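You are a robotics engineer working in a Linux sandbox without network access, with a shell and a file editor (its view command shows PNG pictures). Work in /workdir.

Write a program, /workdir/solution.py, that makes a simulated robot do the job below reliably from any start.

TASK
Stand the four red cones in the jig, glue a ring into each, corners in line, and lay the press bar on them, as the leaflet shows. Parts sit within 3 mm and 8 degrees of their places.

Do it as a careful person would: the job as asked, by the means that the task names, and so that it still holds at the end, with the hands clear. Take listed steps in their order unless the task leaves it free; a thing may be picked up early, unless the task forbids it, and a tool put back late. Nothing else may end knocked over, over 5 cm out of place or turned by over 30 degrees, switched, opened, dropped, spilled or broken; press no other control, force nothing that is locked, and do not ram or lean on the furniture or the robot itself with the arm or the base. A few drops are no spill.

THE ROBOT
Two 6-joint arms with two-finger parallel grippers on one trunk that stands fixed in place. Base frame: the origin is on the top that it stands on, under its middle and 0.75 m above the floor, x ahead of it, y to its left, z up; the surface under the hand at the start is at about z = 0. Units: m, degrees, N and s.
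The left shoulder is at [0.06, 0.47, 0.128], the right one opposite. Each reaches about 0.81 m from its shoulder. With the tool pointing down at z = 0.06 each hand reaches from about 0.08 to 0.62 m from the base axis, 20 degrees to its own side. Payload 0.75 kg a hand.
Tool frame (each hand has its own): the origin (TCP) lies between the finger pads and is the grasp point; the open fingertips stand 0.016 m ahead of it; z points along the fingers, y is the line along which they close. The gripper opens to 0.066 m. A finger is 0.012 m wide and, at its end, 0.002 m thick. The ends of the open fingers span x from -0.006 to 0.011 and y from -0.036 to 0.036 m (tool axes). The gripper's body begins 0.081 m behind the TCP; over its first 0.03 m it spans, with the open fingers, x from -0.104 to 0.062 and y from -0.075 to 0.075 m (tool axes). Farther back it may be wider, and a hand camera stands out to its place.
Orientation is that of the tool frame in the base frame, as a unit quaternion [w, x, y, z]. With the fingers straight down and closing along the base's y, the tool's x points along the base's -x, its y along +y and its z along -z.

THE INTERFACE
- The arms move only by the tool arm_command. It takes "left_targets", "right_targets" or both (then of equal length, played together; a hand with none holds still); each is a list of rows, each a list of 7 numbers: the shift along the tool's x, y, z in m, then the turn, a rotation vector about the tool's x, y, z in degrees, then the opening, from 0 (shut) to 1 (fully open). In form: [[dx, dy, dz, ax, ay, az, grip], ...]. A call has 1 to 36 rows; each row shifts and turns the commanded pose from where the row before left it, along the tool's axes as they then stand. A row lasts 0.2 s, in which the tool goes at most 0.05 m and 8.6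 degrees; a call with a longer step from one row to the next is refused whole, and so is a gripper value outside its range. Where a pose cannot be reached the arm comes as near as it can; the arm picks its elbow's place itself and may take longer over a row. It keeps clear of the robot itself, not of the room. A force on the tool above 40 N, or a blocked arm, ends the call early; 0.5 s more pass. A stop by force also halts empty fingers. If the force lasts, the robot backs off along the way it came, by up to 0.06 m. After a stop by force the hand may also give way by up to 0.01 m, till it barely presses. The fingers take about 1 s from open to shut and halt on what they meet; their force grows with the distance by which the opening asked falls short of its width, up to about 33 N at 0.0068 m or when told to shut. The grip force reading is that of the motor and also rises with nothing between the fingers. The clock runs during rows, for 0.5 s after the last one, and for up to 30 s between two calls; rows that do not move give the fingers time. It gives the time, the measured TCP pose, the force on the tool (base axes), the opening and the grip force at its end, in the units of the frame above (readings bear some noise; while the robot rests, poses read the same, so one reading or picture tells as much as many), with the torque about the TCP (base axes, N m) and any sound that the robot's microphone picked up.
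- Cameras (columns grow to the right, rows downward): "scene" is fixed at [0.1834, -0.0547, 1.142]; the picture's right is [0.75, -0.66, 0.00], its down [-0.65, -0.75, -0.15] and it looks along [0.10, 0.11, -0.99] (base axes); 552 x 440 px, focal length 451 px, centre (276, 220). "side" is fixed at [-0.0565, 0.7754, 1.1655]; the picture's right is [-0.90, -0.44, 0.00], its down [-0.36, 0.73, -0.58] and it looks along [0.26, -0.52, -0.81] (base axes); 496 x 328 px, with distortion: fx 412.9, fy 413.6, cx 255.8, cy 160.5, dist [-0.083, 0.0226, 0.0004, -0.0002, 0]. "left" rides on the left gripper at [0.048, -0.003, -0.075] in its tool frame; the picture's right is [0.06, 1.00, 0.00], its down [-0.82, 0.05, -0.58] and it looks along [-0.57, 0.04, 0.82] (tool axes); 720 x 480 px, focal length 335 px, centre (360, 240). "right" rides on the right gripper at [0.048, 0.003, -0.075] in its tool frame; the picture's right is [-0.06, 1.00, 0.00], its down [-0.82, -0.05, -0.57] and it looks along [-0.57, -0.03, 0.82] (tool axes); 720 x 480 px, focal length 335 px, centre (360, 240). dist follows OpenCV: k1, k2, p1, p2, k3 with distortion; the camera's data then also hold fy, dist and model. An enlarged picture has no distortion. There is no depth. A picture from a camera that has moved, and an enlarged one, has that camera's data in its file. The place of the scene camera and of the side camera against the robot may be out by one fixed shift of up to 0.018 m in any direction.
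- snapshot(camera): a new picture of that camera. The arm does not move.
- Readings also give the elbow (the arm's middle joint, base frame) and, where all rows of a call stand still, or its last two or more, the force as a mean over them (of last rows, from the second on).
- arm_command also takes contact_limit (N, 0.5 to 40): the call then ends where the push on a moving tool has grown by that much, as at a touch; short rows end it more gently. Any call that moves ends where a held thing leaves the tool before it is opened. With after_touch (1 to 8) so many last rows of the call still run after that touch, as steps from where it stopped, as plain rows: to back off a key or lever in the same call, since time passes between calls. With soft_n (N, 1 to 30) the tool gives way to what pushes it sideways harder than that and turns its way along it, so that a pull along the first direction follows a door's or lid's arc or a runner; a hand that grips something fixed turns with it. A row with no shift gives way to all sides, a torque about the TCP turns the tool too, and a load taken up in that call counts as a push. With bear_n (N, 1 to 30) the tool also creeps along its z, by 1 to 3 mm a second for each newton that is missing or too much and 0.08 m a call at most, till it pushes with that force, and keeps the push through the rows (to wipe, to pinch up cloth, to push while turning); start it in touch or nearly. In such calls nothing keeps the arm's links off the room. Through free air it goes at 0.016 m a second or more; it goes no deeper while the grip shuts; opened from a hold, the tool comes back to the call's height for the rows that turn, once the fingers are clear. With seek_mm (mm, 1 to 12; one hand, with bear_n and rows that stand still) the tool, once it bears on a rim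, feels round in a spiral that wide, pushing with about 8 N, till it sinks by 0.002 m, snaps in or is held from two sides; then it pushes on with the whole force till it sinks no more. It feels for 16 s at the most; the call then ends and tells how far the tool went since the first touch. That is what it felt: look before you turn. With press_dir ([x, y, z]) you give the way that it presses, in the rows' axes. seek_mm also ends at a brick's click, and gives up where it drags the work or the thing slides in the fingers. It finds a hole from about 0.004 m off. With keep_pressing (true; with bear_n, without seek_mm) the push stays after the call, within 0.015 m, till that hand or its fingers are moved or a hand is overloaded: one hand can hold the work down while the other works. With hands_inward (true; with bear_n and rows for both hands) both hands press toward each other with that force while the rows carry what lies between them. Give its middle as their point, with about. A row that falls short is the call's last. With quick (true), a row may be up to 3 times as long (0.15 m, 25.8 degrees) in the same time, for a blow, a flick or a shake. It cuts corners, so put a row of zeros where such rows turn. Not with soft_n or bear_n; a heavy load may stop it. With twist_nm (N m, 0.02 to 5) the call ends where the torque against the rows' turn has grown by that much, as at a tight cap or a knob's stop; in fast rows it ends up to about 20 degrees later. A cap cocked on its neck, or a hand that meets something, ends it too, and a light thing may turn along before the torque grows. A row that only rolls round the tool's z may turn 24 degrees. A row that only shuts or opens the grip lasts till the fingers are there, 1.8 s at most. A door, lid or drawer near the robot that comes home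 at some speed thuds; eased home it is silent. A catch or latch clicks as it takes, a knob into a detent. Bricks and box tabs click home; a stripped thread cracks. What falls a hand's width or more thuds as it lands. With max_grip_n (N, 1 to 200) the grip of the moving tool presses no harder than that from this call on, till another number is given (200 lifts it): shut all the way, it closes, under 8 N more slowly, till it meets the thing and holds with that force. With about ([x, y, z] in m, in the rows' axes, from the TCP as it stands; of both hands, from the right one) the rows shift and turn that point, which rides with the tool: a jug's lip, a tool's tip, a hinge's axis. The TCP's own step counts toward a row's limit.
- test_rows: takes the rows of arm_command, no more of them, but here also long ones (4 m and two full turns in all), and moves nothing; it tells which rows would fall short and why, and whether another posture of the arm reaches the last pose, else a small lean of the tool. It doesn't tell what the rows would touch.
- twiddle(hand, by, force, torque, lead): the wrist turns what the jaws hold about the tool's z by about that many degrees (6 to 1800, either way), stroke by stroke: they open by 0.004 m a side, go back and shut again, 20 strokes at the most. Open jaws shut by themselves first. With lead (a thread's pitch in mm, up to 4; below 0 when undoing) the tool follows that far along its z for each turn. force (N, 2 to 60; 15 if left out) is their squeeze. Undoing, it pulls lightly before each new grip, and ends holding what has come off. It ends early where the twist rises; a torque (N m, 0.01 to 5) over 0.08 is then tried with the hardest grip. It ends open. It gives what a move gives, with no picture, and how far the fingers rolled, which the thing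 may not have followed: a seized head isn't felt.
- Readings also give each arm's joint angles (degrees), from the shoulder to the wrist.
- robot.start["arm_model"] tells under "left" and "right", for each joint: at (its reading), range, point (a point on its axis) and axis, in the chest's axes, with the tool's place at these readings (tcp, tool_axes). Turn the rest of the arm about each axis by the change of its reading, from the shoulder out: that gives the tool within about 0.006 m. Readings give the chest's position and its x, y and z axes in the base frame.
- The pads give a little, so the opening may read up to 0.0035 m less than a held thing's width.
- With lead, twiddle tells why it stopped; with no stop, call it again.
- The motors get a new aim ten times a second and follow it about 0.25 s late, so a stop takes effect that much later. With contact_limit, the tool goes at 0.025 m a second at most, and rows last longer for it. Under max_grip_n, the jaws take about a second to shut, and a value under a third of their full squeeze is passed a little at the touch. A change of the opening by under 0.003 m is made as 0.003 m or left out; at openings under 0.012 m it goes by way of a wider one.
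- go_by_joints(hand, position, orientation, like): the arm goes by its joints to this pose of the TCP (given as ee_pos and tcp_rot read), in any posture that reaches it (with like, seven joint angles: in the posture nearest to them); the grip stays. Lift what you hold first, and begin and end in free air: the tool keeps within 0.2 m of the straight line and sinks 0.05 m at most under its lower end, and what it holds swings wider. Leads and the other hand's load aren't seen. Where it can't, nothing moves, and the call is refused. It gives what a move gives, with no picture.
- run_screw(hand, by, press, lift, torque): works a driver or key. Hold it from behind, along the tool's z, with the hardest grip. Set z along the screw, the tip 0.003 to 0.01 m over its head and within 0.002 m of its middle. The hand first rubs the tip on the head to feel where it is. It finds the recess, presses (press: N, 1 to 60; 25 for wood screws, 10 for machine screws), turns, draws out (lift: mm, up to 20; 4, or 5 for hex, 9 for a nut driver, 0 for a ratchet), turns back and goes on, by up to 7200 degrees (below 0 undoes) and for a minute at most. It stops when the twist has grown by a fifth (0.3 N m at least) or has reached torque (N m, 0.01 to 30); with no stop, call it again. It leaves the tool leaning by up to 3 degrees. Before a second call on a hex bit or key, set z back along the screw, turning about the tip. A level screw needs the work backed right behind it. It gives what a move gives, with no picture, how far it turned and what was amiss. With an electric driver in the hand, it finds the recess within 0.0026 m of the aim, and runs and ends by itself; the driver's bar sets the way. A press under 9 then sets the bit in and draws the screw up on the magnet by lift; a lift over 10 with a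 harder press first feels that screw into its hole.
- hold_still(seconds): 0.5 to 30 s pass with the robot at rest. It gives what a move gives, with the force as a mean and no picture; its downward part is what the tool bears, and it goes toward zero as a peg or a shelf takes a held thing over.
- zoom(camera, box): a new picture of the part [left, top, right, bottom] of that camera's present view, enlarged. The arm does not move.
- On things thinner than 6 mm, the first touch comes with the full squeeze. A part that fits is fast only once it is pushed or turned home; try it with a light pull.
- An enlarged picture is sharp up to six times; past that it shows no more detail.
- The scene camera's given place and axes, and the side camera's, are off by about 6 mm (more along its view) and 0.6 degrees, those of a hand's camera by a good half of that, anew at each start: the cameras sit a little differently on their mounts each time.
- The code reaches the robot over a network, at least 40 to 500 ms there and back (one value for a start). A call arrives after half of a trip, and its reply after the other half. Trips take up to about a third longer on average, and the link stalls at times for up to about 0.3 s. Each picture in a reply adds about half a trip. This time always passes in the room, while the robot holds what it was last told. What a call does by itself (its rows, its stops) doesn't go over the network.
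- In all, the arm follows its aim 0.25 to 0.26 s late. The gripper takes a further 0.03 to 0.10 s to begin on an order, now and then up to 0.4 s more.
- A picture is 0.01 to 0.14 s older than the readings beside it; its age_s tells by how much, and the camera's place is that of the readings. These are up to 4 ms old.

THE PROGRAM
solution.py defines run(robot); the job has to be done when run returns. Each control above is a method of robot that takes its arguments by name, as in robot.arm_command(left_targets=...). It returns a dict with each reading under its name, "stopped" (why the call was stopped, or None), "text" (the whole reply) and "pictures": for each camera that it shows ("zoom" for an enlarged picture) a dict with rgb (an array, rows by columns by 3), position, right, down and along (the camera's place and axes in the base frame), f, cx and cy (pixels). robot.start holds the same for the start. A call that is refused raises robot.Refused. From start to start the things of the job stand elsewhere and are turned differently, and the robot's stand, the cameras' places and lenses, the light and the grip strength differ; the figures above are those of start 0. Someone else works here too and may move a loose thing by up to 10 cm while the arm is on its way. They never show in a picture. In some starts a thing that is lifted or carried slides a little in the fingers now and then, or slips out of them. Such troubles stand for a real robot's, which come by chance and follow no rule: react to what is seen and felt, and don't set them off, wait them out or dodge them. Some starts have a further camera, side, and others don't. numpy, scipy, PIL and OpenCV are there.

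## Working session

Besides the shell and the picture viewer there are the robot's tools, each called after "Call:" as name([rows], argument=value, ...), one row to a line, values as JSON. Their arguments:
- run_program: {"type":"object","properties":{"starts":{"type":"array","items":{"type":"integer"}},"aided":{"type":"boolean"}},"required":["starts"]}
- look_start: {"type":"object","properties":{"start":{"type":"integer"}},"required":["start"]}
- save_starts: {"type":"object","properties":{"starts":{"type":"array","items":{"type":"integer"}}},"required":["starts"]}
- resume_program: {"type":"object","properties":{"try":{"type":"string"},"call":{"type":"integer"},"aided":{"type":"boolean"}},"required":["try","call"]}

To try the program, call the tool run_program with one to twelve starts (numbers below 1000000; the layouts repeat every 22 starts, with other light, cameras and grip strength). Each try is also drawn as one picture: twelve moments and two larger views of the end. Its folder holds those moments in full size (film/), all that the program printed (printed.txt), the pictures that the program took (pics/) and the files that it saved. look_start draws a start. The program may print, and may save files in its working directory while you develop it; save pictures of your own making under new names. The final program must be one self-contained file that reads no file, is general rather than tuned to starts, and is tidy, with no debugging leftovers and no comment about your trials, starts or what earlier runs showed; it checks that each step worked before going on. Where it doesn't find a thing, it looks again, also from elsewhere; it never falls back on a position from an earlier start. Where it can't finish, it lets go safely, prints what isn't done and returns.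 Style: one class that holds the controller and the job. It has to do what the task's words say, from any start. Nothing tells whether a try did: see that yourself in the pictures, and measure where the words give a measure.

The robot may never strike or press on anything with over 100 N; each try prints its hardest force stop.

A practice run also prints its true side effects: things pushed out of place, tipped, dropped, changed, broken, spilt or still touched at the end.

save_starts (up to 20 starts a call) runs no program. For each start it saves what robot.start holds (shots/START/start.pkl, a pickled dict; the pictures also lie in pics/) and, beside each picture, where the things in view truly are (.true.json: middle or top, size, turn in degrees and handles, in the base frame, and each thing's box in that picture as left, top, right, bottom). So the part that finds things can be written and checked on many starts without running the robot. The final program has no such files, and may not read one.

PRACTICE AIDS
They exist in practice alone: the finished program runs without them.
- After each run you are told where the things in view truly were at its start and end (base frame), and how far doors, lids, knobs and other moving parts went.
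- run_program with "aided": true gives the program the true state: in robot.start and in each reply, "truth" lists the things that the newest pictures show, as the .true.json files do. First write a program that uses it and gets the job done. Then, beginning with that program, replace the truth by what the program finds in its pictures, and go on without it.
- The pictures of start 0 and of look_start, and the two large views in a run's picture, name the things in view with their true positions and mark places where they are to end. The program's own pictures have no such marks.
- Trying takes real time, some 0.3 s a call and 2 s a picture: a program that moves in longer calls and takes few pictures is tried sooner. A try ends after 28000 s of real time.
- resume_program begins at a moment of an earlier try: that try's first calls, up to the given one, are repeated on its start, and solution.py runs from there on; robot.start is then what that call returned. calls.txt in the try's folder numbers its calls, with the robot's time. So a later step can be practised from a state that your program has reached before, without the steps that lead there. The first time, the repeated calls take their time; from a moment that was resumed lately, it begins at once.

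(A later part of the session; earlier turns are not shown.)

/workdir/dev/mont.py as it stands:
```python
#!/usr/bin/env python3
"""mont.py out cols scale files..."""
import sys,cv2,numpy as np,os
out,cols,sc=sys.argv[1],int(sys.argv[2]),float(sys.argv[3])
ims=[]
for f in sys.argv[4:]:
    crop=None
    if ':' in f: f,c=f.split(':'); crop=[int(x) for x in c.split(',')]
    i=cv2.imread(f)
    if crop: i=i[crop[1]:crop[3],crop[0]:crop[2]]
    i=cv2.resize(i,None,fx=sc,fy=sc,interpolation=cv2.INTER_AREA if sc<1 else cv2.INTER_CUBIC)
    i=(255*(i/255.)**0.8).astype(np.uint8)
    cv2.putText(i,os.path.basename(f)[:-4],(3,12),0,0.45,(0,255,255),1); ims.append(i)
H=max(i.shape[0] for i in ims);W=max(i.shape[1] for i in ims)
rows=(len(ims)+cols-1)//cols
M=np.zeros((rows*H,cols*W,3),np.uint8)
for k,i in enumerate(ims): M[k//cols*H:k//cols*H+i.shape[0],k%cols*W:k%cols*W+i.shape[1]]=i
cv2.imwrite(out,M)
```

```bash
cd /workdir && cut -c1-190 runs/016_start4/log.txt | grep -v -e creep -e TEXT | sed -n 1,32p; grep -e TIP -e MISS runs/016_start4/log.txt; dev/mont.py v/a.png 5 0.42 $(grep TIP runs/016_start4/log.txt | awk '{printf "runs/016_start4/o%03d_left.jpg\n",$2-1}');  dev/mont.py v/b.png 5 0.42 $(grep TIP runs/016_start4/log.txt | awk '{printf "runs/016_start4/o%03d_right.jpg\n",$2}')
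```

```text
[0 248s]  route 112 gap 17 cpu 0.9
[2 263s] r q [ 82.  20. 109. -91.  83. -52.] dq [  83.5   13.   -27.5 -190.8   38.1   86.5] e [-0.85  0.33  0.13  0.24  0.25 -0.82] flip [-1  1  1  0  1  0] mm [ 5.7 -5.  -3.1] w 21.0
[3 263s]  fit right bottle sh 0.72 n 139 odd 68 d [ 0.4 -3.6  5.5  3.2  0.2  5.9] local [  -5.5 -125.5    2.9   40.2   -0.4   27.2] truth err [-4.04 -3.11  2.05] yaw 174.0 tilt 142
[3 263s]  route 55 gap 22 cpu 0.0
[4 271s] l q [-50.  29.  77. -55.  65.  90.] dq [-50.   50.9  -5.6 -56.1 -46.2  90.6] e [-0.96 -0.24  0.64  1.43 -0.32 -1.23] flip [-1  0  0 -1 -1  0] mm [-7.8 -0.3 -5.2] w 65.9
[5 271s]  fit left  jig sh 0.90 n 44 odd 1 d [-0.1 -0.3 -0.2  1.  -0.4  0.5] local  
[5 271s]  fit left  bottle sh 0.86 n 86 odd 2 d [-0.2  1.  -2.6 -2.2 -0.7  2.2] local [  -2.7 -125.     1.4   40.6   -0.5   26.4] truth err [-5.25 -1.9   1.76] yaw 174.0 tilt 142
[5 271s]  fit left  cone 2 sh 0.98 n 131 odd 2 d [ 0.1 -0.2  0.3  0.1 -0.1  0.5] local [  -0.1   -0.2 -119.8   -0.   -50.1  116.6] truth err [-5.74 -4.48  0.14] yaw -30.0 tilt 0
[6 271s]  fit right bottle sh 0.81 n 154 odd 1 d [0.  0.  0.5 0.5 0.1 0. ] local [  -3.4 -124.9    1.8   40.3   -0.4   26.8] truth err [-5.06 -1.98  1.42] yaw 174.0 tilt 142
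[7 271s]  fit left  cone 2 sh 0.98 n 298 odd 1 d [ 0.   0.   0.1 -0.4 -0.1  0.1] local [  -0.1   -0.2 -119.7    0.   -50.   116.6] truth err [-5.66 -4.36  0.12] yaw -30.0 tilt 0
[7 271s]  fit left  bottle sh 0.80 n 44 odd 8 d [ 0.7  0.   0.9  0.3 -1.1  0.2] local [  -4.4 -124.9    2.4   40.2   -0.4   27. ] truth err [-4.65 -0.51  0.87] yaw 174.0 tilt 142
[8 271s]  fit right bottle sh 0.83 n 159 odd 0 d [-0.  -0.1 -0.2 -0.1  0.   0. ] local [  -4.2 -125.     2.3   40.2   -0.4   26.9] truth err [-4.65 -0.52  0.87] yaw 174.0 tilt 142
TIP 8 [-1.11 -1.69 21.58]
[8 271s] CHECKPOINT hover call 8
   offsets {'left': array([ 0.51, -0.02, -0.46, -2.32,  1.27, -4.26]), 'right': array([-0.29, -0.02,  0.13, -0.72,  2.22, -2.9 ])}
[9 277s] r q [ 86.  20. 114. -95.  85. -44.] dq [ 3.9 -0.9  5.2 -3.6  1.2  7.8] e [ 0.08  0.28 -0.35  0.04  0.23 -0.04] flip [ 1 -1  0  0  0  0] mm [-0.4  1.1 -0. ] w 21.0
[10 277s]  fit right bottle sh 0.81 n 154 odd 0 d [-0.   0.   1.1  0.1 -0.   0. ] local [  -5.4 -125.     2.9   40.1   -0.4   27. ] truth err [-4.97 -0.4   1.03] yaw -179.0 tilt 145
[11 277s]  fit left  cone 2 sh 0.98 n 294 odd 14 d [-0.1 -0.  -0.   0.3 -0.  -0.5] local [  -0.1   -0.1 -119.7   -0.1  -50.   116.5] truth err [-5.68 -4.46  0.06] yaw -30.0 tilt 0
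[11 277s]  fit left  bottle sh 0.83 n 53 odd 3 d [ 0.1  0.  -0.4  1.  -0.4  0.9] local [  -5.  -125.     2.7   40.2   -0.4   27. ] truth err [-4.62  0.1   0.08] yaw -179.0 tilt 145
[12 277s]  fit right bottle sh 0.73 n 153 odd 1 d [-0.  -0.  -0.7 -0.1  0.  -0. ] local [  -4.3 -125.     2.3   40.3   -0.4   26.9] truth err [-4.63  0.09  0.11] yaw -179.0 tilt 145
TIP 12 [-26.73   1.63  15.21]
[13 281s] r q [ 86.  20. 115. -96.  85. -42.] dq [ 0.   0.4  0.6 -0.1 -0.1  1. ] e [ 0.08 -0.28  0.41 -0.42 -0.03  0.53] flip [ 0  1  0  0 -1  0] mm [-0.7 -0.3  1.2] w 21.0
[14 281s]  fit right bottle sh 0.79 n 151 odd 0 d [-0.  -0.   0.1  0.  -0.   0. ] local [  -4.4 -125.     2.4   40.2   -0.4   26.9] truth err [-4.53  0.21  1.03] yaw -178.0 tilt 145
[15 281s]  fit left  cone 2 sh 0.98 n 296 odd 7 d [-0.1 -0.  -0.   0.1 -0.  -0.2] local [  -0.2   -0.1 -119.7   -0.1  -50.   116.5] truth err [-5.82 -4.51  0.06] yaw -30.0 tilt 0
[15 281s]  fit left  bottle sh 0.66 n 61 odd 1 d [ 0.  -0.  -0.1  0.2 -0.1  0. ] local [  -4.4 -125.     2.3   40.3   -0.4   26.9] truth err [-4.37  0.36  1.06] yaw -178.0 tilt 145
[16 281s]  fit right bottle sh 0.73 n 153 odd 1 d [-0.  -0.  -0.4 -0.1  0.  -0. ] local [  -3.9 -125.1    2.1   40.3   -0.4   26.8] truth err [-4.38  0.34  1.07] yaw -178.0 tilt 145
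TIP 16 [-27.34  -0.09  11.15]
[17 285s] r q [ 86.  21. 115. -95.  85. -43.] dq [-0.   0.8 -0.5  0.7  0.3 -0.4] e [ 0.04 -0.03  0.22  0.1  -0.16 -0.36] flip [ 0  0 -1  1  1 -1] mm [-0.3 -0.6 -1.3] w 21.0
[18 285s]  fit right bottle sh 0.76 n 146 odd 0 d [-0.  -0.   0.1  0.  -0.   0. ] local [  -4.  -125.1    2.1   40.3   -0.4   26.8] truth err [-4.18 -0.11 -0.46] yaw -179.0 tilt 145
[19 285s]  fit left  cone 2 sh 0.98 n 298 odd 2 d [-0.  -0.   0.   0.  -0.  -0.1] local [  -0.2   -0.  -119.7   -0.1  -50.   116.5] truth err [-5.87 -4.53  0.04] yaw -30.0 tilt 0
[19 285s]  fit left  bottle sh 0.73 n 78 odd 4 d [-0.6 -0.3 -0.8 -0.1 -0.5 -0.1] local [  -3.3 -125.1    1.7   40.3   -0.5   26.8] truth err [-4.49 -0.23 -0.13] yaw -179.0 tilt 145
[20 285s]  fit right bottle sh 0.70 n 149 odd 0 d [-0.   0.  -0.3 -0.1 -0.  -0. ] local [  -3.  -125.1    1.5   40.4   -0.5   26.8] truth err [-4.5  -0.24 -0.13] yaw -179.0 tilt 145
TIP 8 [-1.11 -1.69 21.58]
TIP 12 [-26.73   1.63  15.21]
TIP 16 [-27.34  -0.09  11.15]
TIP 20 [-27.82  -1.74   6.34]
TIP 24 [-27.56  -0.35   3.34]
TIP 28 [-26.15  -0.51   1.78]
TIP 32 [-25.82   0.46  -0.95]
TIP 36 [-26.09   1.68  14.13]
TIP 40 [-18.67 -28.82  21.65]
TIP 44 [ -9.01 -18.23   6.85]
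TIP 48 [-15.39 -28.34   5.43]
TIP 52 [-14.02 -26.37   5.36]
TIP 56 [-10.76 -15.92   1.79]
TIP 60 [-12.61 -19.61  -0.63]
TIP 64 [-18.27 -31.67  15.19]
```

View /workdir/v/a.png

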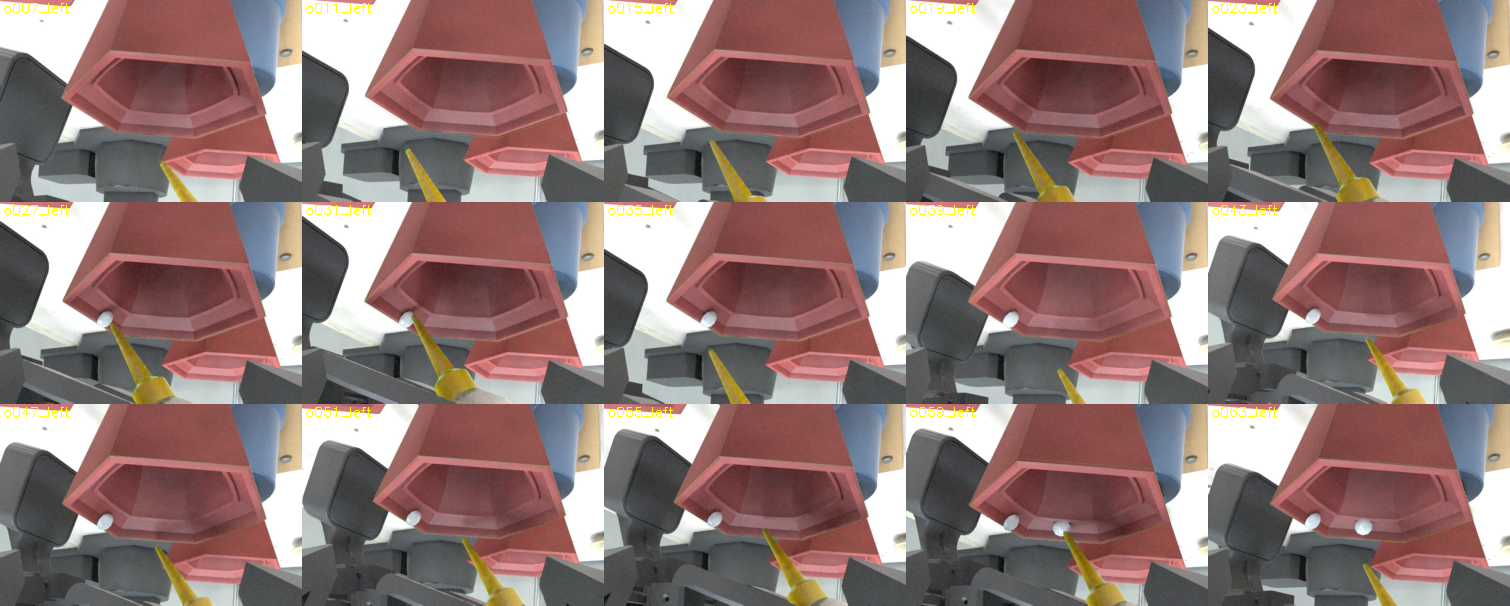

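View /workdir/v/b.png

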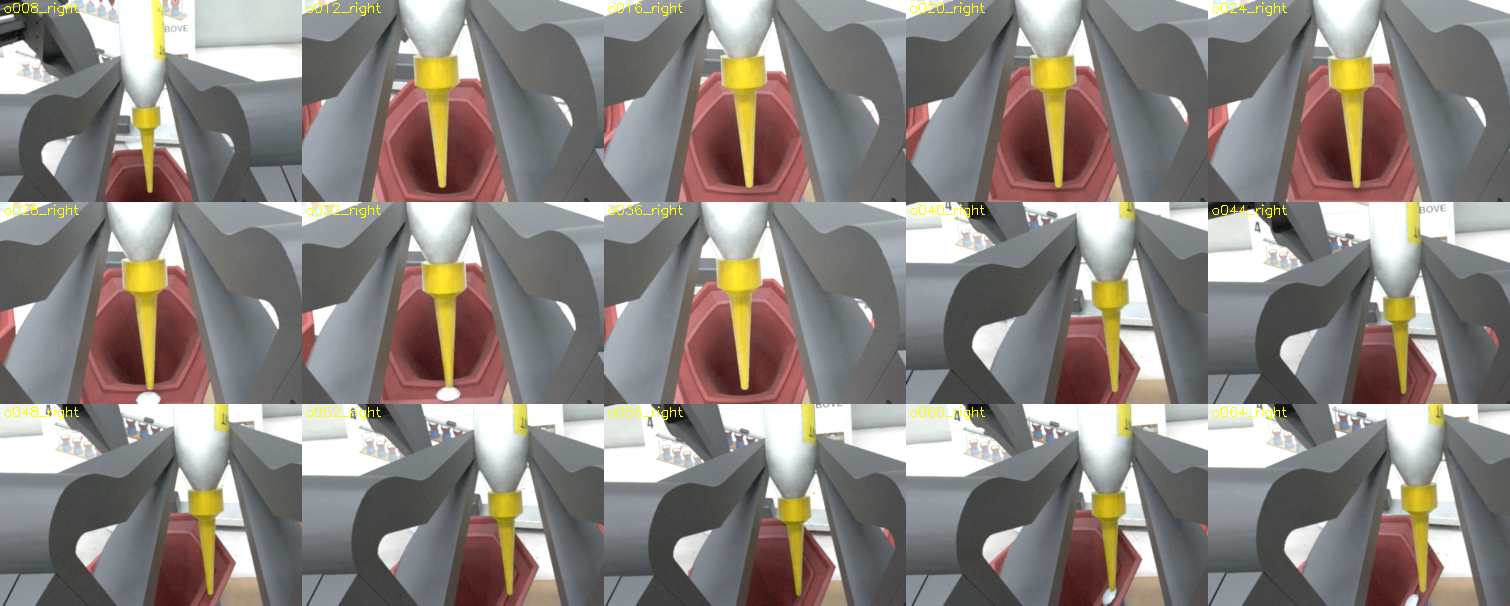

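```bash
cd /workdir && ls && wc -l src/*.py dev/*.py && cat mk.sh && cat src/a_head.py src/b_geom.py src/c_models.py
```

```text
dev
mk.sh
pics
runs
shots
solution.py
src
start0
v
    14 src/a_head.py
    82 src/b_geom.py
   149 src/c_models.py
   278 src/d_vision.py
   106 src/e_arm.py
   451 src/f_core.py
   184 src/g_job.py
    24 dev/an4.py
    23 dev/an5.py
    15 dev/an6.py
    69 dev/base0.py
    12 dev/chk.py
    27 dev/col.py
    28 dev/det.py
    20 dev/e1.py
    35 dev/e2.py
    21 dev/e3.py
    15 dev/e4.py
     9 dev/e5.py
     7 dev/ed.py
    19 dev/fit2.py
    16 dev/fitbar.py
    19 dev/fitbottle.py
    30 dev/fitcone.py
    33 dev/fitfinger.py
    33 dev/fitjig0.py
    12 dev/fitjig1.py
    89 dev/harness.py
    15 dev/lib.py
    18 dev/mont.py
    12 dev/mount.py
    36 dev/plan1.py
    32 dev/plan2.py
    23 dev/prof.py
    20 dev/rect.py
    24 dev/shape.py
     4 dev/t1.py
   113 dev/v0.py
     9 dev/x1.py
    35 dev/x2.py
    22 dev/x3.py
    21 dev/x_play.py
  2204 total
#!/bin/bash
# mk.sh final | mk.sh [experiment.py]
cd /workdir
if [ "$1" = final ]; then cat src/*.py > solution.py; else cat src/*.py dev/harness.py $1 > solution.py; fi
python3 -c "import ast;ast.parse(open('solution.py').read())"
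"""Stand four cones in the jig, glue a ring into each and lay the press bar on them.

Every part is found by fitting the edges of a solid model to the pictures. The same fits
calibrate the arms, whose readings differ from where the hands truly are.
Lengths are in metres, angles in degrees; a twist is three degrees and three millimetres.
"""
import itertools
from types import SimpleNamespace as Record

import cv2
import numpy as np
from scipy.spatial import ConvexHull
from scipy.spatial.transform import Rotation

# ---------------------------------------------------------------- geometry

X, Y, Z = np.eye(3)
inv = np.linalg.inv
norm = np.linalg.norm


def turn(vector):
    """Rotation matrix of a rotation vector."""
    return Rotation.from_rotvec(np.asarray(vector, float), degrees=True).as_matrix()


def rotvec(matrix):
    return Rotation.from_matrix(matrix[:3, :3]).as_rotvec(degrees=True)


def pose(position=(0, 0, 0), rotation=np.eye(3)):
    frame = np.eye(4)
    frame[:3, :3], frame[:3, 3] = rotation, position
    return frame


def spin(vector):
    return pose(rotation=turn(vector))


def carry(frame, points):
    return np.asarray(points) @ frame[:3, :3].T + frame[:3, 3]


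def from_twist(twist):
    return pose(np.asarray(twist[3:]) / 1000, turn(twist[:3]))


def to_twist(frame):
    return np.r_[rotvec(frame), frame[:3, 3] * 1000]


def adjoint(frame):
    """Maps a small twist from the given frame into its parent."""
    rotation = frame[:3, :3]
    lever = np.cross(frame[:3, 3] * 1000 * np.pi / 180, rotation.T).T
    return np.block([[rotation, np.zeros((3, 3))], [lever, rotation]])


def spread(*sigmas):
    """Covariance of independent errors."""
    return np.diag(np.square(np.maximum(sigmas, 1e-3)))


def heading(vector):
    return np.degrees(np.arctan2(vector[1], vector[0]))


def angle_between(a, b):
    return np.degrees(np.arctan2(norm(np.cross(a, b)), np.dot(a, b)))


def wrap(angle, period=360.0):
    return (angle + period / 2) % period - period / 2


def tool_axes(yaw, pitch=0.0, roll=0.0):
    """Fingers down, leant forward by pitch toward the heading yaw, then rolled."""
    return turn(yaw * Z) @ turn((180 - pitch) * Y) @ turn(roll * Z)


def raised(frame, height):
    return pose(height * Z) @ frame


def ramp(value, low, high):
    return np.clip((value - low) / (high - low), 0, 1)


def between(first, last, count):
    """So many poses along the straight way from the first to the last, which is among them."""
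    shift, swing = last[:3, 3] - first[:3, 3], rotvec(inv(first) @ last)
    return [pose(first[:3, 3] + share * shift, first[:3, :3] @ turn(share * swing))
            for share in np.arange(1, count + 1) / count]


# ---------------------------------------------------------------- solid models (given in mm)

def circle(radius, z, count=24, y=0.0, phase=0.0, depth=None):
    angles = np.radians(phase + np.arange(count) * 360 / count)
    return np.c_[radius * np.cos(angles), y + (depth or radius) * np.sin(angles), np.full(count, z)]


def hexagon(radius, z, y=0.0):
    """Corners on the y axis, flats facing x."""
    return circle(radius, z, 6, y, 30)


def block(xs, ys, zs):
    return np.array([[x, y, z] for x in xs for y in ys for z in zs], float)


def solid(colour, *points, marks=(), drawn=None):
    """Convex hull of the points with its edges; marks are closed lines on its upper face.

    drawn picks, by their two ends, the edges that are modelled well enough to be fitted.
    """
    points = np.vstack(points)
    hull = ConvexHull(points)
    normals = hull.equations[:, :3]
    ends, sides = [], []
    for face, corners in enumerate(hull.simplices):
        for k, other in enumerate(hull.neighbors[face]):
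            edge = points[np.delete(corners, k)]
            if other > face and normals[face] @ normals[other] < 0.99999:
                if drawn is None or drawn(edge):
                    ends.append(edge)
                    sides.append((normals[face], normals[other]))
    creased = [a @ b < 0.8 for a, b in sides]
    for line in marks:
        ends += list(np.stack([line, np.roll(line, -1, 0)], 1))
        sides += [(Z, Z)] * len(line)
        creased += [True] * len(line)
    return Record(colour=colour, ends=np.reshape(ends, (-1, 2, 3)) / 1000,
                  sides=np.reshape(sides, (-1, 2, 3)), creased=np.array(creased, bool),
                  planes=np.unique(hull.equations.round(6), axis=0) / [1, 1, 1, 1000],
                  corners=points / 1000)


SOCKET_Y = np.array([-0.15, -0.05, 0.05, 0.15])
SOCKET_TOP, PIN_Y, PIN_TOP = 0.0645, 0.212, 0.155
JIG = [solid("brown", block((-42, 42), (-235, 235), (0, 12)), drawn=lambda e: e[:, 2].min() > 1)]
JIG += [solid("blue", circle(33.6, 12, y=y), circle(29.1, 64.5, y=y),
              marks=[hexagon(21.6, 64.5, y)], drawn=lambda e: e[:, 2].max() > 13)
        for y in SOCKET_Y * 1000]
JIG += [solid("any", circle(5, 22, 16, y), circle(5, 153, 16, y), circle(4, 155, 16, y),
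              drawn=lambda e: e[:, 2].max() > 23) for y in (-212, 212)]
JIG += [solid("any", circle(11, 12, y=y), circle(11, 22, y=y), drawn=lambda e: e[:, 2].max() > 13)
        for y in (-212, 212)]

# The cone's origin is the middle of its mouth, its tip on -z.
CONE = [solid("red", hexagon(41, 0), hexagon(2.3, -99))]
CONE_LYING = pose((0, 0, 0.0336), turn(71.3 * Y))

RING = [solid("cream", hexagon(33.4, 16), hexagon(32.6, 13.5), circle(17, 0),
              drawn=lambda e: e[:, 2].min() > 15)]

BAR = [solid("steel", block((-14, 14), (-228, 228), (12, 24)),
             marks=[circle(6.4, 24, 16, y) for y in (-212, 212)]),
       solid("slate", block((-9.5, 9.5), (-34, 34), (24, 47.3)))]
BAR += [solid("any", circle(27, 0, y=y), circle(27, 2, y=y), circle(10, 10, y=y),
              drawn=lambda e: False) for y in SOCKET_Y * 1000]

BOTTLE = [solid("any", circle(17, 0, depth=11.5), circle(17, 50, depth=11.5), circle(6.8, 63),
                drawn=lambda e: e[:, 2].max() < 1 or np.ptp(e[:, 2]) > 1),
          solid("yellow", circle(7.4, 63, 16), circle(7.4, 72, 16), circle(3.4, 75.4, 16)),
          solid("yellow", circle(3.4, 75.4, 12), circle(0.7, 108, 12))]
NOZZLE = pose((0, 0, 0.108))


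# What stands round the work: the robot's own pole and bases, and, from the jig, the bench's walls.
FLOOR = [solid("any", block((-300, 1000), (-1200, 1200), (-100, 0)))]
STAND = [solid("any", circle(radius, 0, 12), circle(radius, top, 12))
         for radius, top in ((24, 1100), (55, 40))]
BASE = [solid("any", circle(radius, 0, 12), circle(radius, top, 12))
        for radius, top in ((100, 22), (62, 165))]
WALLS = [solid("any", block((-700, 600), (-800, -625), (-100, 1000))),
         solid("any", block((430, 600), (-800, 1200), (-100, 1000)))]
LEAFLET = [solid("any", block((225, 430), (-310, 310), [0]), block((345, 430), (-310, 310), [250]))]


def edge_balls(parts):
    """Small balls along a model's outline, to stand for it while it is carried."""
    points = []
    for part in parts:
        for corner, other in itertools.combinations(part.corners[::1 + len(part.corners) // 14], 2):
            points += list(np.linspace(corner, other, 2 + int(norm(other - corner) / 0.02)))
    points = np.array(points)
    outermost = np.argsort(-norm(points - points.mean(0), axis=1))
    _, first = np.unique((points[outermost] / 0.02).round(), axis=0, return_index=True)
    return np.c_[points[outermost][first], np.full(len(first), 0.001)]


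def kind(parts, count, colour, height, radius, headings, rest=np.eye(4), usual=0.75, least=30):
    """A sort of thing. It shows as a patch of a colour, at a height and of a radius.

    rest is its pose on the bench under that patch, headings the turns to try, and usual the
    share of its edges that a good fit finds. A view must show at least so many points of them.
    """
    return Record(parts=parts, count=count, colour=colour, height=height, radius=radius, rest=rest,
                  headings=headings, usual=usual, least=least, balls=edge_balls(parts))


KINDS = {
    "jig": kind(JIG, 1, "blue", 0.05, 0.03, (0,), pose((0, 0.05, 0)), usual=0.7),
    "cone": kind(CONE, 4, "red", 0.03, 0.03, sorted(range(-180, 180, 24), key=abs),
                 pose((0.027, 0, 0)) @ CONE_LYING),
    "bar": kind(BAR, 1, "slate", 0.045, 0.014, sorted(range(-90, 90, 10), key=abs), usual=0.7),
    "ring": kind(RING, 4, "cream", 0.015, 0.028, (0, 20, 40), least=20),
    "bottle": kind(BOTTLE, 1, "yellow", 0.055, 0.009, (90, 45, 135, 0), usual=0.65, least=10),
}


def kind_of(name):
    return KINDS[name.split()[0]]


def names_of(label):
    count = KINDS[label].count
    return [label] if count == 1 else [f"{label} {k + 1}" for k in range(count)]


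def mirrored(width, colour, points, **options):
    """A pair of finger solids at an opening, in the tool frame."""
    points = np.array(points, float) + [0, width * 500, 0]
    return [solid(colour, points * [1, side, 1], **options) for side in (-1, 1)]


def fingertips(width):
    """The outline of the fingers' ends."""
    points = [[8.9, 0, 16], [-1.1, 0, 16], [8.9, 1.5, 16], [-1.1, 1.5, 16],
              [-10.6, 0, -45], [-10.6, 20, -45], [18.6, 0, -30], [18.6, 20, -30]]
    parts = mirrored(width, "dark", points, drawn=lambda e: e[:, 2].max() > 0)
    for part in parts:
        part.creased[:] = False
    return parts


def finger_shadow(width):
    """A little more than the fingers cover in their camera's picture."""
    return mirrored(width, "dark", np.vstack([block((-2.3, 10), (-1, 2.5), [17]),
                                              block((-13, 21), (-1, 21), [-30]),
                                              block((-17, 29), (-1, 21), [-62])]))
```

```bash
cd /workdir && cat src/d_vision.py src/e_arm.py
```

```text
# ---------------------------------------------------------------- pictures

def camera_pose(picture):
    axes = np.array([picture["right"], picture["down"], picture["along"]]).T
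    return pose(picture["position"], Rotation.from_matrix(axes).as_matrix())


def lens_of(picture):
    return dict(f=picture["f"], centre=np.array([picture["cx"], picture["cy"]]),
                size=np.array(picture["rgb"].shape[1::-1]))


def white_of(picture):
    """Colour of the bench in a picture, scaled to a mean of one."""
    view = Record(frame=camera_pose(picture), **lens_of(picture))
    rgb = cv2.blur(picture["rgb"].astype(np.float32), (5, 5))[::4, ::4]
    pixels = np.dstack(np.meshgrid(np.arange(rgb.shape[1]), np.arange(rgb.shape[0]))) * 4.0
    spots = on_plane(view, pixels.reshape(-1, 2), 0.0)
    bench = rgb.reshape(-1, 3)[(abs(spots[:, 0] - 0.28) < 0.24) & (abs(spots[:, 1]) < 0.56)]
    if len(bench) < 200:
        bench = rgb.reshape(-1, 3)
    bench = bench[bench.sum(1) >= np.percentile(bench.sum(1), 60)]
    white = np.median(bench / bench.mean(1, keepdims=True), axis=0)
    return white.astype(np.float32)


def make_view(picture, white, frame):
    """A picture scaled so that the bench is about (1, 1, 1), with its camera."""
    rgb = cv2.GaussianBlur(picture["rgb"].astype(np.float32), (0, 0), 0.9) / white
    level = max(np.percentile(rgb[::4, ::4].mean(2), 80), 110.0)
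    return Record(rgb=(rgb / level).astype(np.float32), frame=frame, maps={},
                  balls=np.zeros((0, 4)), **lens_of(picture))


def colour_score(colour, rgb):
    """How well pixels match a named colour, from 0 to 1."""
    logs = np.log(rgb + 0.027)
    red, blue, level = logs[..., 0] - logs[..., 1], logs[..., 2] - logs[..., 1], rgb.mean(-1)
    lit = ramp(level, 0.16, 0.28)
    if colour == "red":
        return ramp(red, 0.3, 0.55) * ramp(blue, -0.4, -0.25)
    if colour == "blue":
        return ramp(blue - red, 0.18, 0.33) * ramp(level, 0.08, 0.16)
    if colour == "brown":
        return ramp(red, 0.05, 0.13) * ramp(-blue, 0.05, 0.13) * ramp(-red, -0.55, -0.35) * lit
    if colour == "cream":
        return ramp(-blue, 0.08, 0.15) * ramp(-red, -0.15, -0.09) * ramp(blue, -0.6, -0.45) * lit
    if colour == "yellow":
        return ramp(-blue, 0.4, 0.65) * ramp(-red, -0.5, -0.35) * lit
    if colour == "steel":
        bluish = ramp(blue - red, 0.02, 0.07) * ramp(red - blue, -0.33, -0.22)
        return np.maximum(bluish * ramp(level, 0.25, 0.4), ramp(level, 1.12, 1.25))
    if colour == "slate":
        return ramp(-level, -0.8, -0.55) * ramp(-abs(blue - red), -0.35, -0.25)
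    if colour == "dark":
        return ramp(-rgb.max(-1), -0.55, -0.33)
    return np.ones_like(level)


def colour_map(view, colour):
    if colour not in view.maps:
        view.maps[colour] = colour_score(colour, view.rgb)
    return view.maps[colour]


def project(view, points):
    """Pixels of points given in the camera's frame."""
    return points[..., :2] / np.maximum(points[..., 2:], 1e-3) * view.f + view.centre


def pixel_of(view, points):
    return project(view, carry(inv(view.frame), points))


def on_plane(view, pixels, height):
    """Where the rays through the pixels meet a level plane."""
    pixels = np.atleast_2d(pixels)
    rays = np.c_[(pixels - view.centre) / view.f, np.ones(len(pixels))] @ view.frame[:3, :3].T
    origin = view.frame[:3, 3]
    return origin + rays * ((height - origin[2]) / np.minimum(rays[:, 2:], -1e-6))


def in_picture(view, pixels, border=3):
    return ((pixels > border) & (pixels < view.size - border)).all(-1)


def look_up(image, pixels):
    pixels = (pixels - 0.5).astype(np.float32)
    return cv2.remap(image, pixels[..., 0], pixels[..., 1], cv2.INTER_LINEAR,
                     borderMode=cv2.BORDER_REPLICATE)


def hidden(part, points, eye):
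    """Which points the part hides from the eye; all in the part's frame."""
    near = points @ part.planes[:, :3].T + part.planes[:, 3] + 2e-4
    far = part.planes[:, :3] @ eye + part.planes[:, 3] + 2e-4
    crossing = near / np.where(near == far, 1e-9, near - far)
    enter = np.where(near > 0, np.where(far < 0, crossing, 2), 0).max(1)
    leave = np.where((near <= 0) & (far > 0), crossing, 1).min(1)
    return enter < leave


def behind_balls(view, points):
    """Which points, given in the camera's frame, the balls that stand for the arms hide."""
    distance = norm(points, axis=1, keepdims=True)
    ahead = points / distance @ view.balls[:, :3].T
    aside = (view.balls[:, :3] ** 2).sum(1) - ahead ** 2
    return ((aside < view.balls[:, 3] ** 2) & (ahead > 0) & (ahead < distance)).any(1)


def visible_edges(view, parts, relative, blockers=(), step=5.0):
    """Points along the edges that the camera sees of a model at a pose relative to it.

    blockers are pairs of another model and its pose relative to the camera.
    """
    eye = inv(relative)[:3, 3]
    points, normals, outer, owner = [], [], [], []
    for index, part in enumerate(parts):
        facing = np.einsum("ejk,ek->ej", part.sides, eye - part.ends[:, 0]) > 0
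        rim = facing[:, 0] != facing[:, 1]
        ends = carry(relative, part.ends)
        keep = (rim | (facing.all(1) & part.creased)) & (ends[..., 2].min(1) > 0.015)
        pixels = project(view, ends[keep])
        along = pixels[:, 1] - pixels[:, 0]
        length = norm(along, axis=1) + 1e-9
        across = along[:, ::-1] * [1, -1] / length[:, None]
        middle = part.corners.mean(0)
        inward = project(view, carry(relative, 0.98 * part.ends[keep, 0] + 0.02 * middle))
        across *= np.where((across * (inward - pixels[:, 0])).sum(1) > 0, -1, 1)[:, None]
        counts = np.clip(length / step, 1, 90).astype(int) * (length > 1)
        edge = np.repeat(np.arange(len(counts)), counts)
        share = (np.arange(len(edge)) - np.repeat(np.cumsum(counts) - counts, counts) + 0.5)
        share = (share / counts[edge])[:, None]
        points.append(part.ends[keep][edge, 0] * (1 - share) + part.ends[keep][edge, 1] * share)
        normals.append(across[edge])
        outer.append(rim[keep][edge])
        owner.append(np.full(len(edge), index))
    points, normals, outer, owner = map(np.concatenate, (points, normals, outer, owner))
    seen = in_picture(view, project(view, carry(relative, points)))
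    seen &= ~behind_balls(view, carry(relative, points))
    for index, part in enumerate(parts):
        seen[seen] = ~hidden(part, points[seen], eye) | (owner[seen] == index)
    for others, place in blockers:
        theirs = carry(inv(place) @ relative, points)
        for part in others:
            seen[seen] = ~hidden(part, theirs[seen], inv(place)[:3, 3])
    colours = np.array([part.colour for part in parts])[owner[seen]]
    return Record(points=points[seen], normals=normals[seen], outer=outer[seen], colours=colours)


def edge_evidence(view, edges, pixels, reach):
    """Strength of a fitting edge in the picture at offsets along each point's normal."""
    offsets = np.arange(-reach - 3, reach + 3.01, 0.5)
    lines = pixels[:, None] + offsets[:, None] * edges.normals[:, None]
    sideways = edges.normals[:, None, ::-1] * [1.5, -1.5]
    profile = sum(look_up(view.rgb, lines + k * sideways) for k in (-1, 0, 1)) / 3
    logs = np.log(profile + 0.15)
    change = logs[:, 7:-5] - logs[:, 5:-7]
    grey = change.mean(2, keepdims=True)
    slope = np.sqrt(grey[..., 0] ** 2 + 6 * ((change - grey) ** 2).sum(2))
    match = np.ones(profile.shape[:2], np.float32)
    for colour in set(edges.colours):
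        match[edges.colours == colour] = colour_score(colour, profile[edges.colours == colour])
    inside, outside = match[:, :-12], match[:, 12:]
    plain = (edges.colours == "any")[:, None]
    fitting = np.where(edges.outer[:, None], inside * (1 - 0.7 * outside),
                       0.7 * np.maximum(inside, outside))
    return offsets[6:-6], slope, np.where(plain, 0.5, fitting)


def match_edges(view, edges, pixels, reach):
    """The offset of the picture's edge from each point, and a weight for it."""
    offsets, slope, fitting = edge_evidence(view, edges, pixels, reach)
    strength = slope / (slope + 0.04) * (0.08 + 0.92 * fitting)
    peak = (slope[:, 1:-1] >= slope[:, 2:]) & (slope[:, 1:-1] > slope[:, :-2])
    score = peak * strength[:, 1:-1] * np.exp(-0.5 * (offsets[1:-1] / reach) ** 2)
    best, rows = score.argmax(1) + 1, np.arange(len(pixels))
    before, top, after = (slope[rows, best + k] for k in (-1, 0, 1))
    shift = np.clip(0.25 * (before - after) / np.minimum(before - 2 * top + after, -1e-6), -1, 1)
    return offsets[best] + shift, strength[rows, best] * (score.max(1) > 0.03)


def best_shift(view, edges, pixels, reach):
    """The shift in the picture, within reach, that lays the model's outline on its colour."""
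    stride = max(1.5, reach / 22)
    steps = np.arange(-reach, reach + 0.1, stride)
    shifts = np.dstack(np.meshgrid(steps, steps)).reshape(-1, 2)
    score = np.zeros(len(shifts))
    for colour in set(edges.colours) - {"any"}:
        pick = np.nonzero((edges.colours == colour) & edges.outer)[0]
        if len(pick):
            thin = 1 + len(pick) // 150
            pick = pick[::thin]
            image = cv2.GaussianBlur(colour_map(view, colour), (0, 0), stride)
            spots = pixels[pick] + shifts[:, None]
            gap = edges.normals[pick] * (1.5 + 1.5 * stride)
            score += thin * (look_up(image, spots - gap) - look_up(image, spots + gap)).sum(1)
    score *= 1 - 0.3 * (shifts ** 2).sum(1) / reach ** 2
    return shifts[score.argmax()], stride


def pixel_motion(view, relative, points):
    """Derivative of the points' pixels by a twist of the model."""
    base = project(view, carry(relative, points))
    moved = [project(view, carry(relative @ from_twist(0.01 * e), points)) for e in np.eye(6)]
    return (np.stack(moved, 2) - base[..., None]) * 100


def fit_once(view, parts, guess, doubt, blockers, start, slack):
    """One run of the edge fit, from coarse to fine, begun at the pose start."""
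    lost = Record(share=0.0, count=0, merit=0.0)
    edges = visible_edges(view, parts, start, blockers)
    if len(edges.points) < 12:
        return lost
    prior, relative = inv(doubt), start
    motion = pixel_motion(view, start, edges.points)
    sigma = np.sqrt(np.median(np.einsum("nik,kl,nil->n", motion, doubt, motion)))
    reach = float(np.clip(slack * sigma, 3, 110))
    if reach > 7:
        shift, stride = best_shift(view, edges, project(view, carry(start, edges.points)), reach)
        mean = motion.mean(0)
        gain = doubt @ mean.T @ inv(mean @ doubt @ mean.T + np.eye(2))
        relative = start @ from_twist(gain @ shift)
        reach = min(reach, 6 + 2 * stride + reach / 10)
    for _ in range(16):
        edges = visible_edges(view, parts, relative, blockers)
        if len(edges.points) < 12:
            return lost
        pixels = project(view, carry(relative, edges.points))
        offsets, weights = match_edges(view, edges, pixels, np.ceil(reach))
        slopes = np.einsum("ni,nik->nk", edges.normals, pixel_motion(view, relative, edges.points))
        strayed, step = to_twist(inv(guess) @ relative), np.zeros(6)
        for scale in (1.0, 0.5, 0.3, 0.25):
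            misses = offsets - slopes @ step
            trust = weights / (1 + (misses / max(scale * reach, 0.6)) ** 2) ** 2
            information = (slopes.T * trust) @ slopes * 0.5
            step = np.linalg.solve(information + prior,
                                   0.5 * slopes.T @ (trust * offsets) - prior @ strayed)
        relative = relative @ from_twist(step)
        moved = np.sqrt(np.mean((slopes @ step) ** 2))
        if reach <= 2 and moved < 0.15:
            break
        reach = max(2, reach * (0.75 if moved < reach / 5 else 0.9))
    found = (abs(offsets - slopes @ step) < 1.3) & (weights > 0.12)
    return Record(relative=relative, information=information, pull=prior @ (strayed + step),
                  share=float(found.mean()), count=int(found.sum()), merit=float(trust.mean()))


def fit_model(view, parts, guess, doubt, blockers=(), good=0.7, tries=6, slack=2.5):
    """Fits a model's edges to the view, from a guess of its pose relative to the camera.

    doubt is the guess's covariance, as a twist of the model. Gives the pose, what the picture
    tells there (curvature and slope of the likelihood) and the share of the edges found.
    """
    best = fit_once(view, parts, guess, doubt, blockers, guess, slack)
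    strays = np.random.default_rng(0).standard_normal((tries // 2, 6)) @ np.linalg.cholesky(doubt).T
    for stray in np.stack([strays, -strays], 1).reshape(-1, 6):
        if best.share >= good:
            break
        other = fit_once(view, parts, guess, doubt, blockers, guess @ from_twist(stray), slack)
        if other.merit * other.count > best.merit * best.count:
            best = other
    return best


def colour_spots(view, colour, height, radius):
    """Places on the bench, best first, where a patch of that colour and size lies."""
    cell = 0.004
    xs, ys = np.meshgrid(np.arange(-0.05, 0.66, cell), np.arange(-0.7, 0.62, cell))
    plane = np.dstack([xs, ys, np.full(xs.shape, height)])
    pixels = pixel_of(view, plane)
    plan = look_up(colour_map(view, colour), pixels) * in_picture(view, pixels, 0)
    near, far = (cv2.GaussianBlur(plan, (0, 0), k * radius / cell) for k in (0.7, 1.6))
    patch = near - far
    peaks = (patch > 0.07) & (patch >= cv2.dilate(patch, np.ones((11, 11))))
    return plane[peaks][np.argsort(-patch[peaks])] * [1, 1, 0]


# ---------------------------------------------------------------- the arms

SIDE = {"left": 1, "right": -1}
SHOULDER = {hand: np.array([0.0603, 0.47 * side, 0.128]) for hand, side in SIDE.items()}
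AXES = np.array([Z, Y, Y, Z, Y, Z])
LINKS = np.array([[0, 0, 0], [0.06, 0, 0.3], [0, 0, 0], [0, 0, 0.3], [0, 0, 0], [0, 0, 0.1998]])
LOWEST = np.array([-170, -100, 20, -170, 10, -168])
HIGHEST = np.array([170, 67, 170, 170, 122, 168])
PLAY = np.array([0.28, 0.52, 0.32, 0.1, 0.08, 0.24])
FULL_OPENING = 0.066
CAMERA_MOUNT = {"left": pose((0.048, -0.003, -0.0743), turn((-28.09, -26.47, 83.63))),
                "right": pose((0.048, 0.003, -0.0743), turn((-26.9, -28.55, 90.22)))}

# Balls that cover the arm, as x, y, z and radius in mm.
UPPER_ARM = np.array([[0, 0, z, 42] for z in (120, 180, 240, 300)] + [[60, 0, 300, 45]]) / 1000
FOREARM = np.array([[0, 0, z, 40] for z in (50, 100, 150, 200, 250, 300)]) / 1000
GRIPPER = np.array([[0, y, -90, 23] for y in (-58, -30, 0, 30, 58)]
                   + [[0, 0, z, 36] for z in (-125, -160)] + [[52, 0, -90, 16]]
                   + [[x, y, -120, 25] for x in (-55, -85) for y in (-14, 14)]) / 1000
FINGER = np.array([[1, 1.5, 14, 2], [7, 1.5, 14, 2], [4, 3, 8, 4], [4, 4, -2, 6], [4, 6, -14, 9],
                   [4, 8, -30, 12], [6, 10, -48, 16], [8, 10, -66, 19]]) / 1000


def other_hand(hand):
    return "left" if hand == "right" else "right"


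def joint_signs(hand):
    """The left arm's readings are mirrored."""
    return np.where(AXES[:, 2] > 0, -SIDE[hand], 1)


def chain(hand, joints):
    """The frame of each joint, turned, and last the tool's; joints may be a whole path."""
    joints = np.asarray(joints, float)
    turns = np.tile(np.eye(4), joints.shape + (1, 1))
    rotations = turn((joints[..., None] * AXES).reshape(-1, 3))
    turns[..., :3, :3] = rotations.reshape(joints.shape + (3, 3))
    frames, frame = [], pose(SHOULDER[hand])
    for k, link in enumerate(LINKS):
        frames.append(frame @ turns[..., k, :, :])
        frame = frames[-1] @ pose(link)
    return frames + [frame]


def solve_arm(hand, tool):
    """Joint angles for a tool pose, with elbow up and wrist bent forward; None out of reach."""
    wrist = tool[:3, 3] - LINKS[5, 2] * tool[:3, 2] - SHOULDER[hand]
    upper, fore, distance = norm(LINKS[1]), LINKS[3, 2], norm(wrist)
    if not 0.03 < distance < upper + fore:
        return None
    opening = np.arccos((upper ** 2 + distance ** 2 - fore ** 2) / (2 * upper * distance))
    bend = np.arccos((distance ** 2 - upper ** 2 - fore ** 2) / (2 * upper * fore))
    crook = angle_between(LINKS[1], Z)
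    arm = [heading(wrist), angle_between(wrist, Z) - np.degrees(opening) - crook,
           np.degrees(bend) + crook]
    rest = (turn(arm[0] * Z) @ turn((arm[1] + arm[2]) * Y)).T @ tool[:3, :3]
    twist, pitch = heading(rest[:, 2]), angle_between(rest[:, 2], Z)
    roll = heading((turn(twist * Z) @ turn(pitch * Y)).T @ rest[:, 0])
    return np.array(arm + [twist, pitch, roll])


def leeway(joints):
    """Degrees left to the nearest joint limit."""
    return np.minimum(joints - LOWEST, HIGHEST - joints).min()


def finger_balls(width):
    ball = FINGER + [0, width / 2, 0, 0]
    return np.vstack([ball, ball * [1, -1, 1, 1]])


def placed_balls(frames, balls):
    """The balls in the base frame, for each of the frames."""
    centres = np.einsum("...ij,kj->...ki", frames[..., :3, :3], balls[:, :3])
    radii = np.broadcast_to(balls[:, 3:], centres.shape[:-1] + (1,))
    return np.concatenate([centres + frames[..., None, :3, 3], radii], -1)


def gap_to_model(parts, place, balls):
    """A lower bound of each ball's distance from a model."""
    local = carry(inv(place), balls[..., :3])
    gaps = np.full(local.shape[:-1], 0.06)
    for part in parts:
        low, high = part.corners.min(0) - 0.1, part.corners.max(0) + 0.1
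        near = ((local > low) & (local < high)).all(-1)
        outside = (local[near] @ part.planes[:, :3].T + part.planes[:, 3]).max(1)
        gaps[near] = np.minimum(gaps[near], outside - balls[near][:, 3])
    return gaps


def paced(hand, path, speed):
    """The path cut into rows, gently sped up and slowed down; speed 1 is a brisk pace."""
    tools = chain(hand, path)[-1]
    turns = Rotation.from_matrix(tools[:-1, :3, :3].transpose(0, 2, 1) @ tools[1:, :3, :3])
    effort = np.max([norm(np.diff(tools[:, :3, 3], axis=0), axis=1) / 0.034,
                     np.degrees(turns.magnitude()) / 6.2,
                     abs(np.diff(path, axis=0)).max(1) / 8], axis=0)
    effort = np.r_[0, np.cumsum(effort / speed + 1e-6)]
    for count in itertools.count(1):
        steps = np.minimum(1, np.minimum(np.arange(1, count + 1), np.arange(count, 0, -1)) / 3)
        if steps.sum() >= effort[-1]:
            marks = np.cumsum(steps) / steps.sum() * effort[-1]
            return np.stack([np.interp(marks, effort, angles) for angles in path.T], 1)
```

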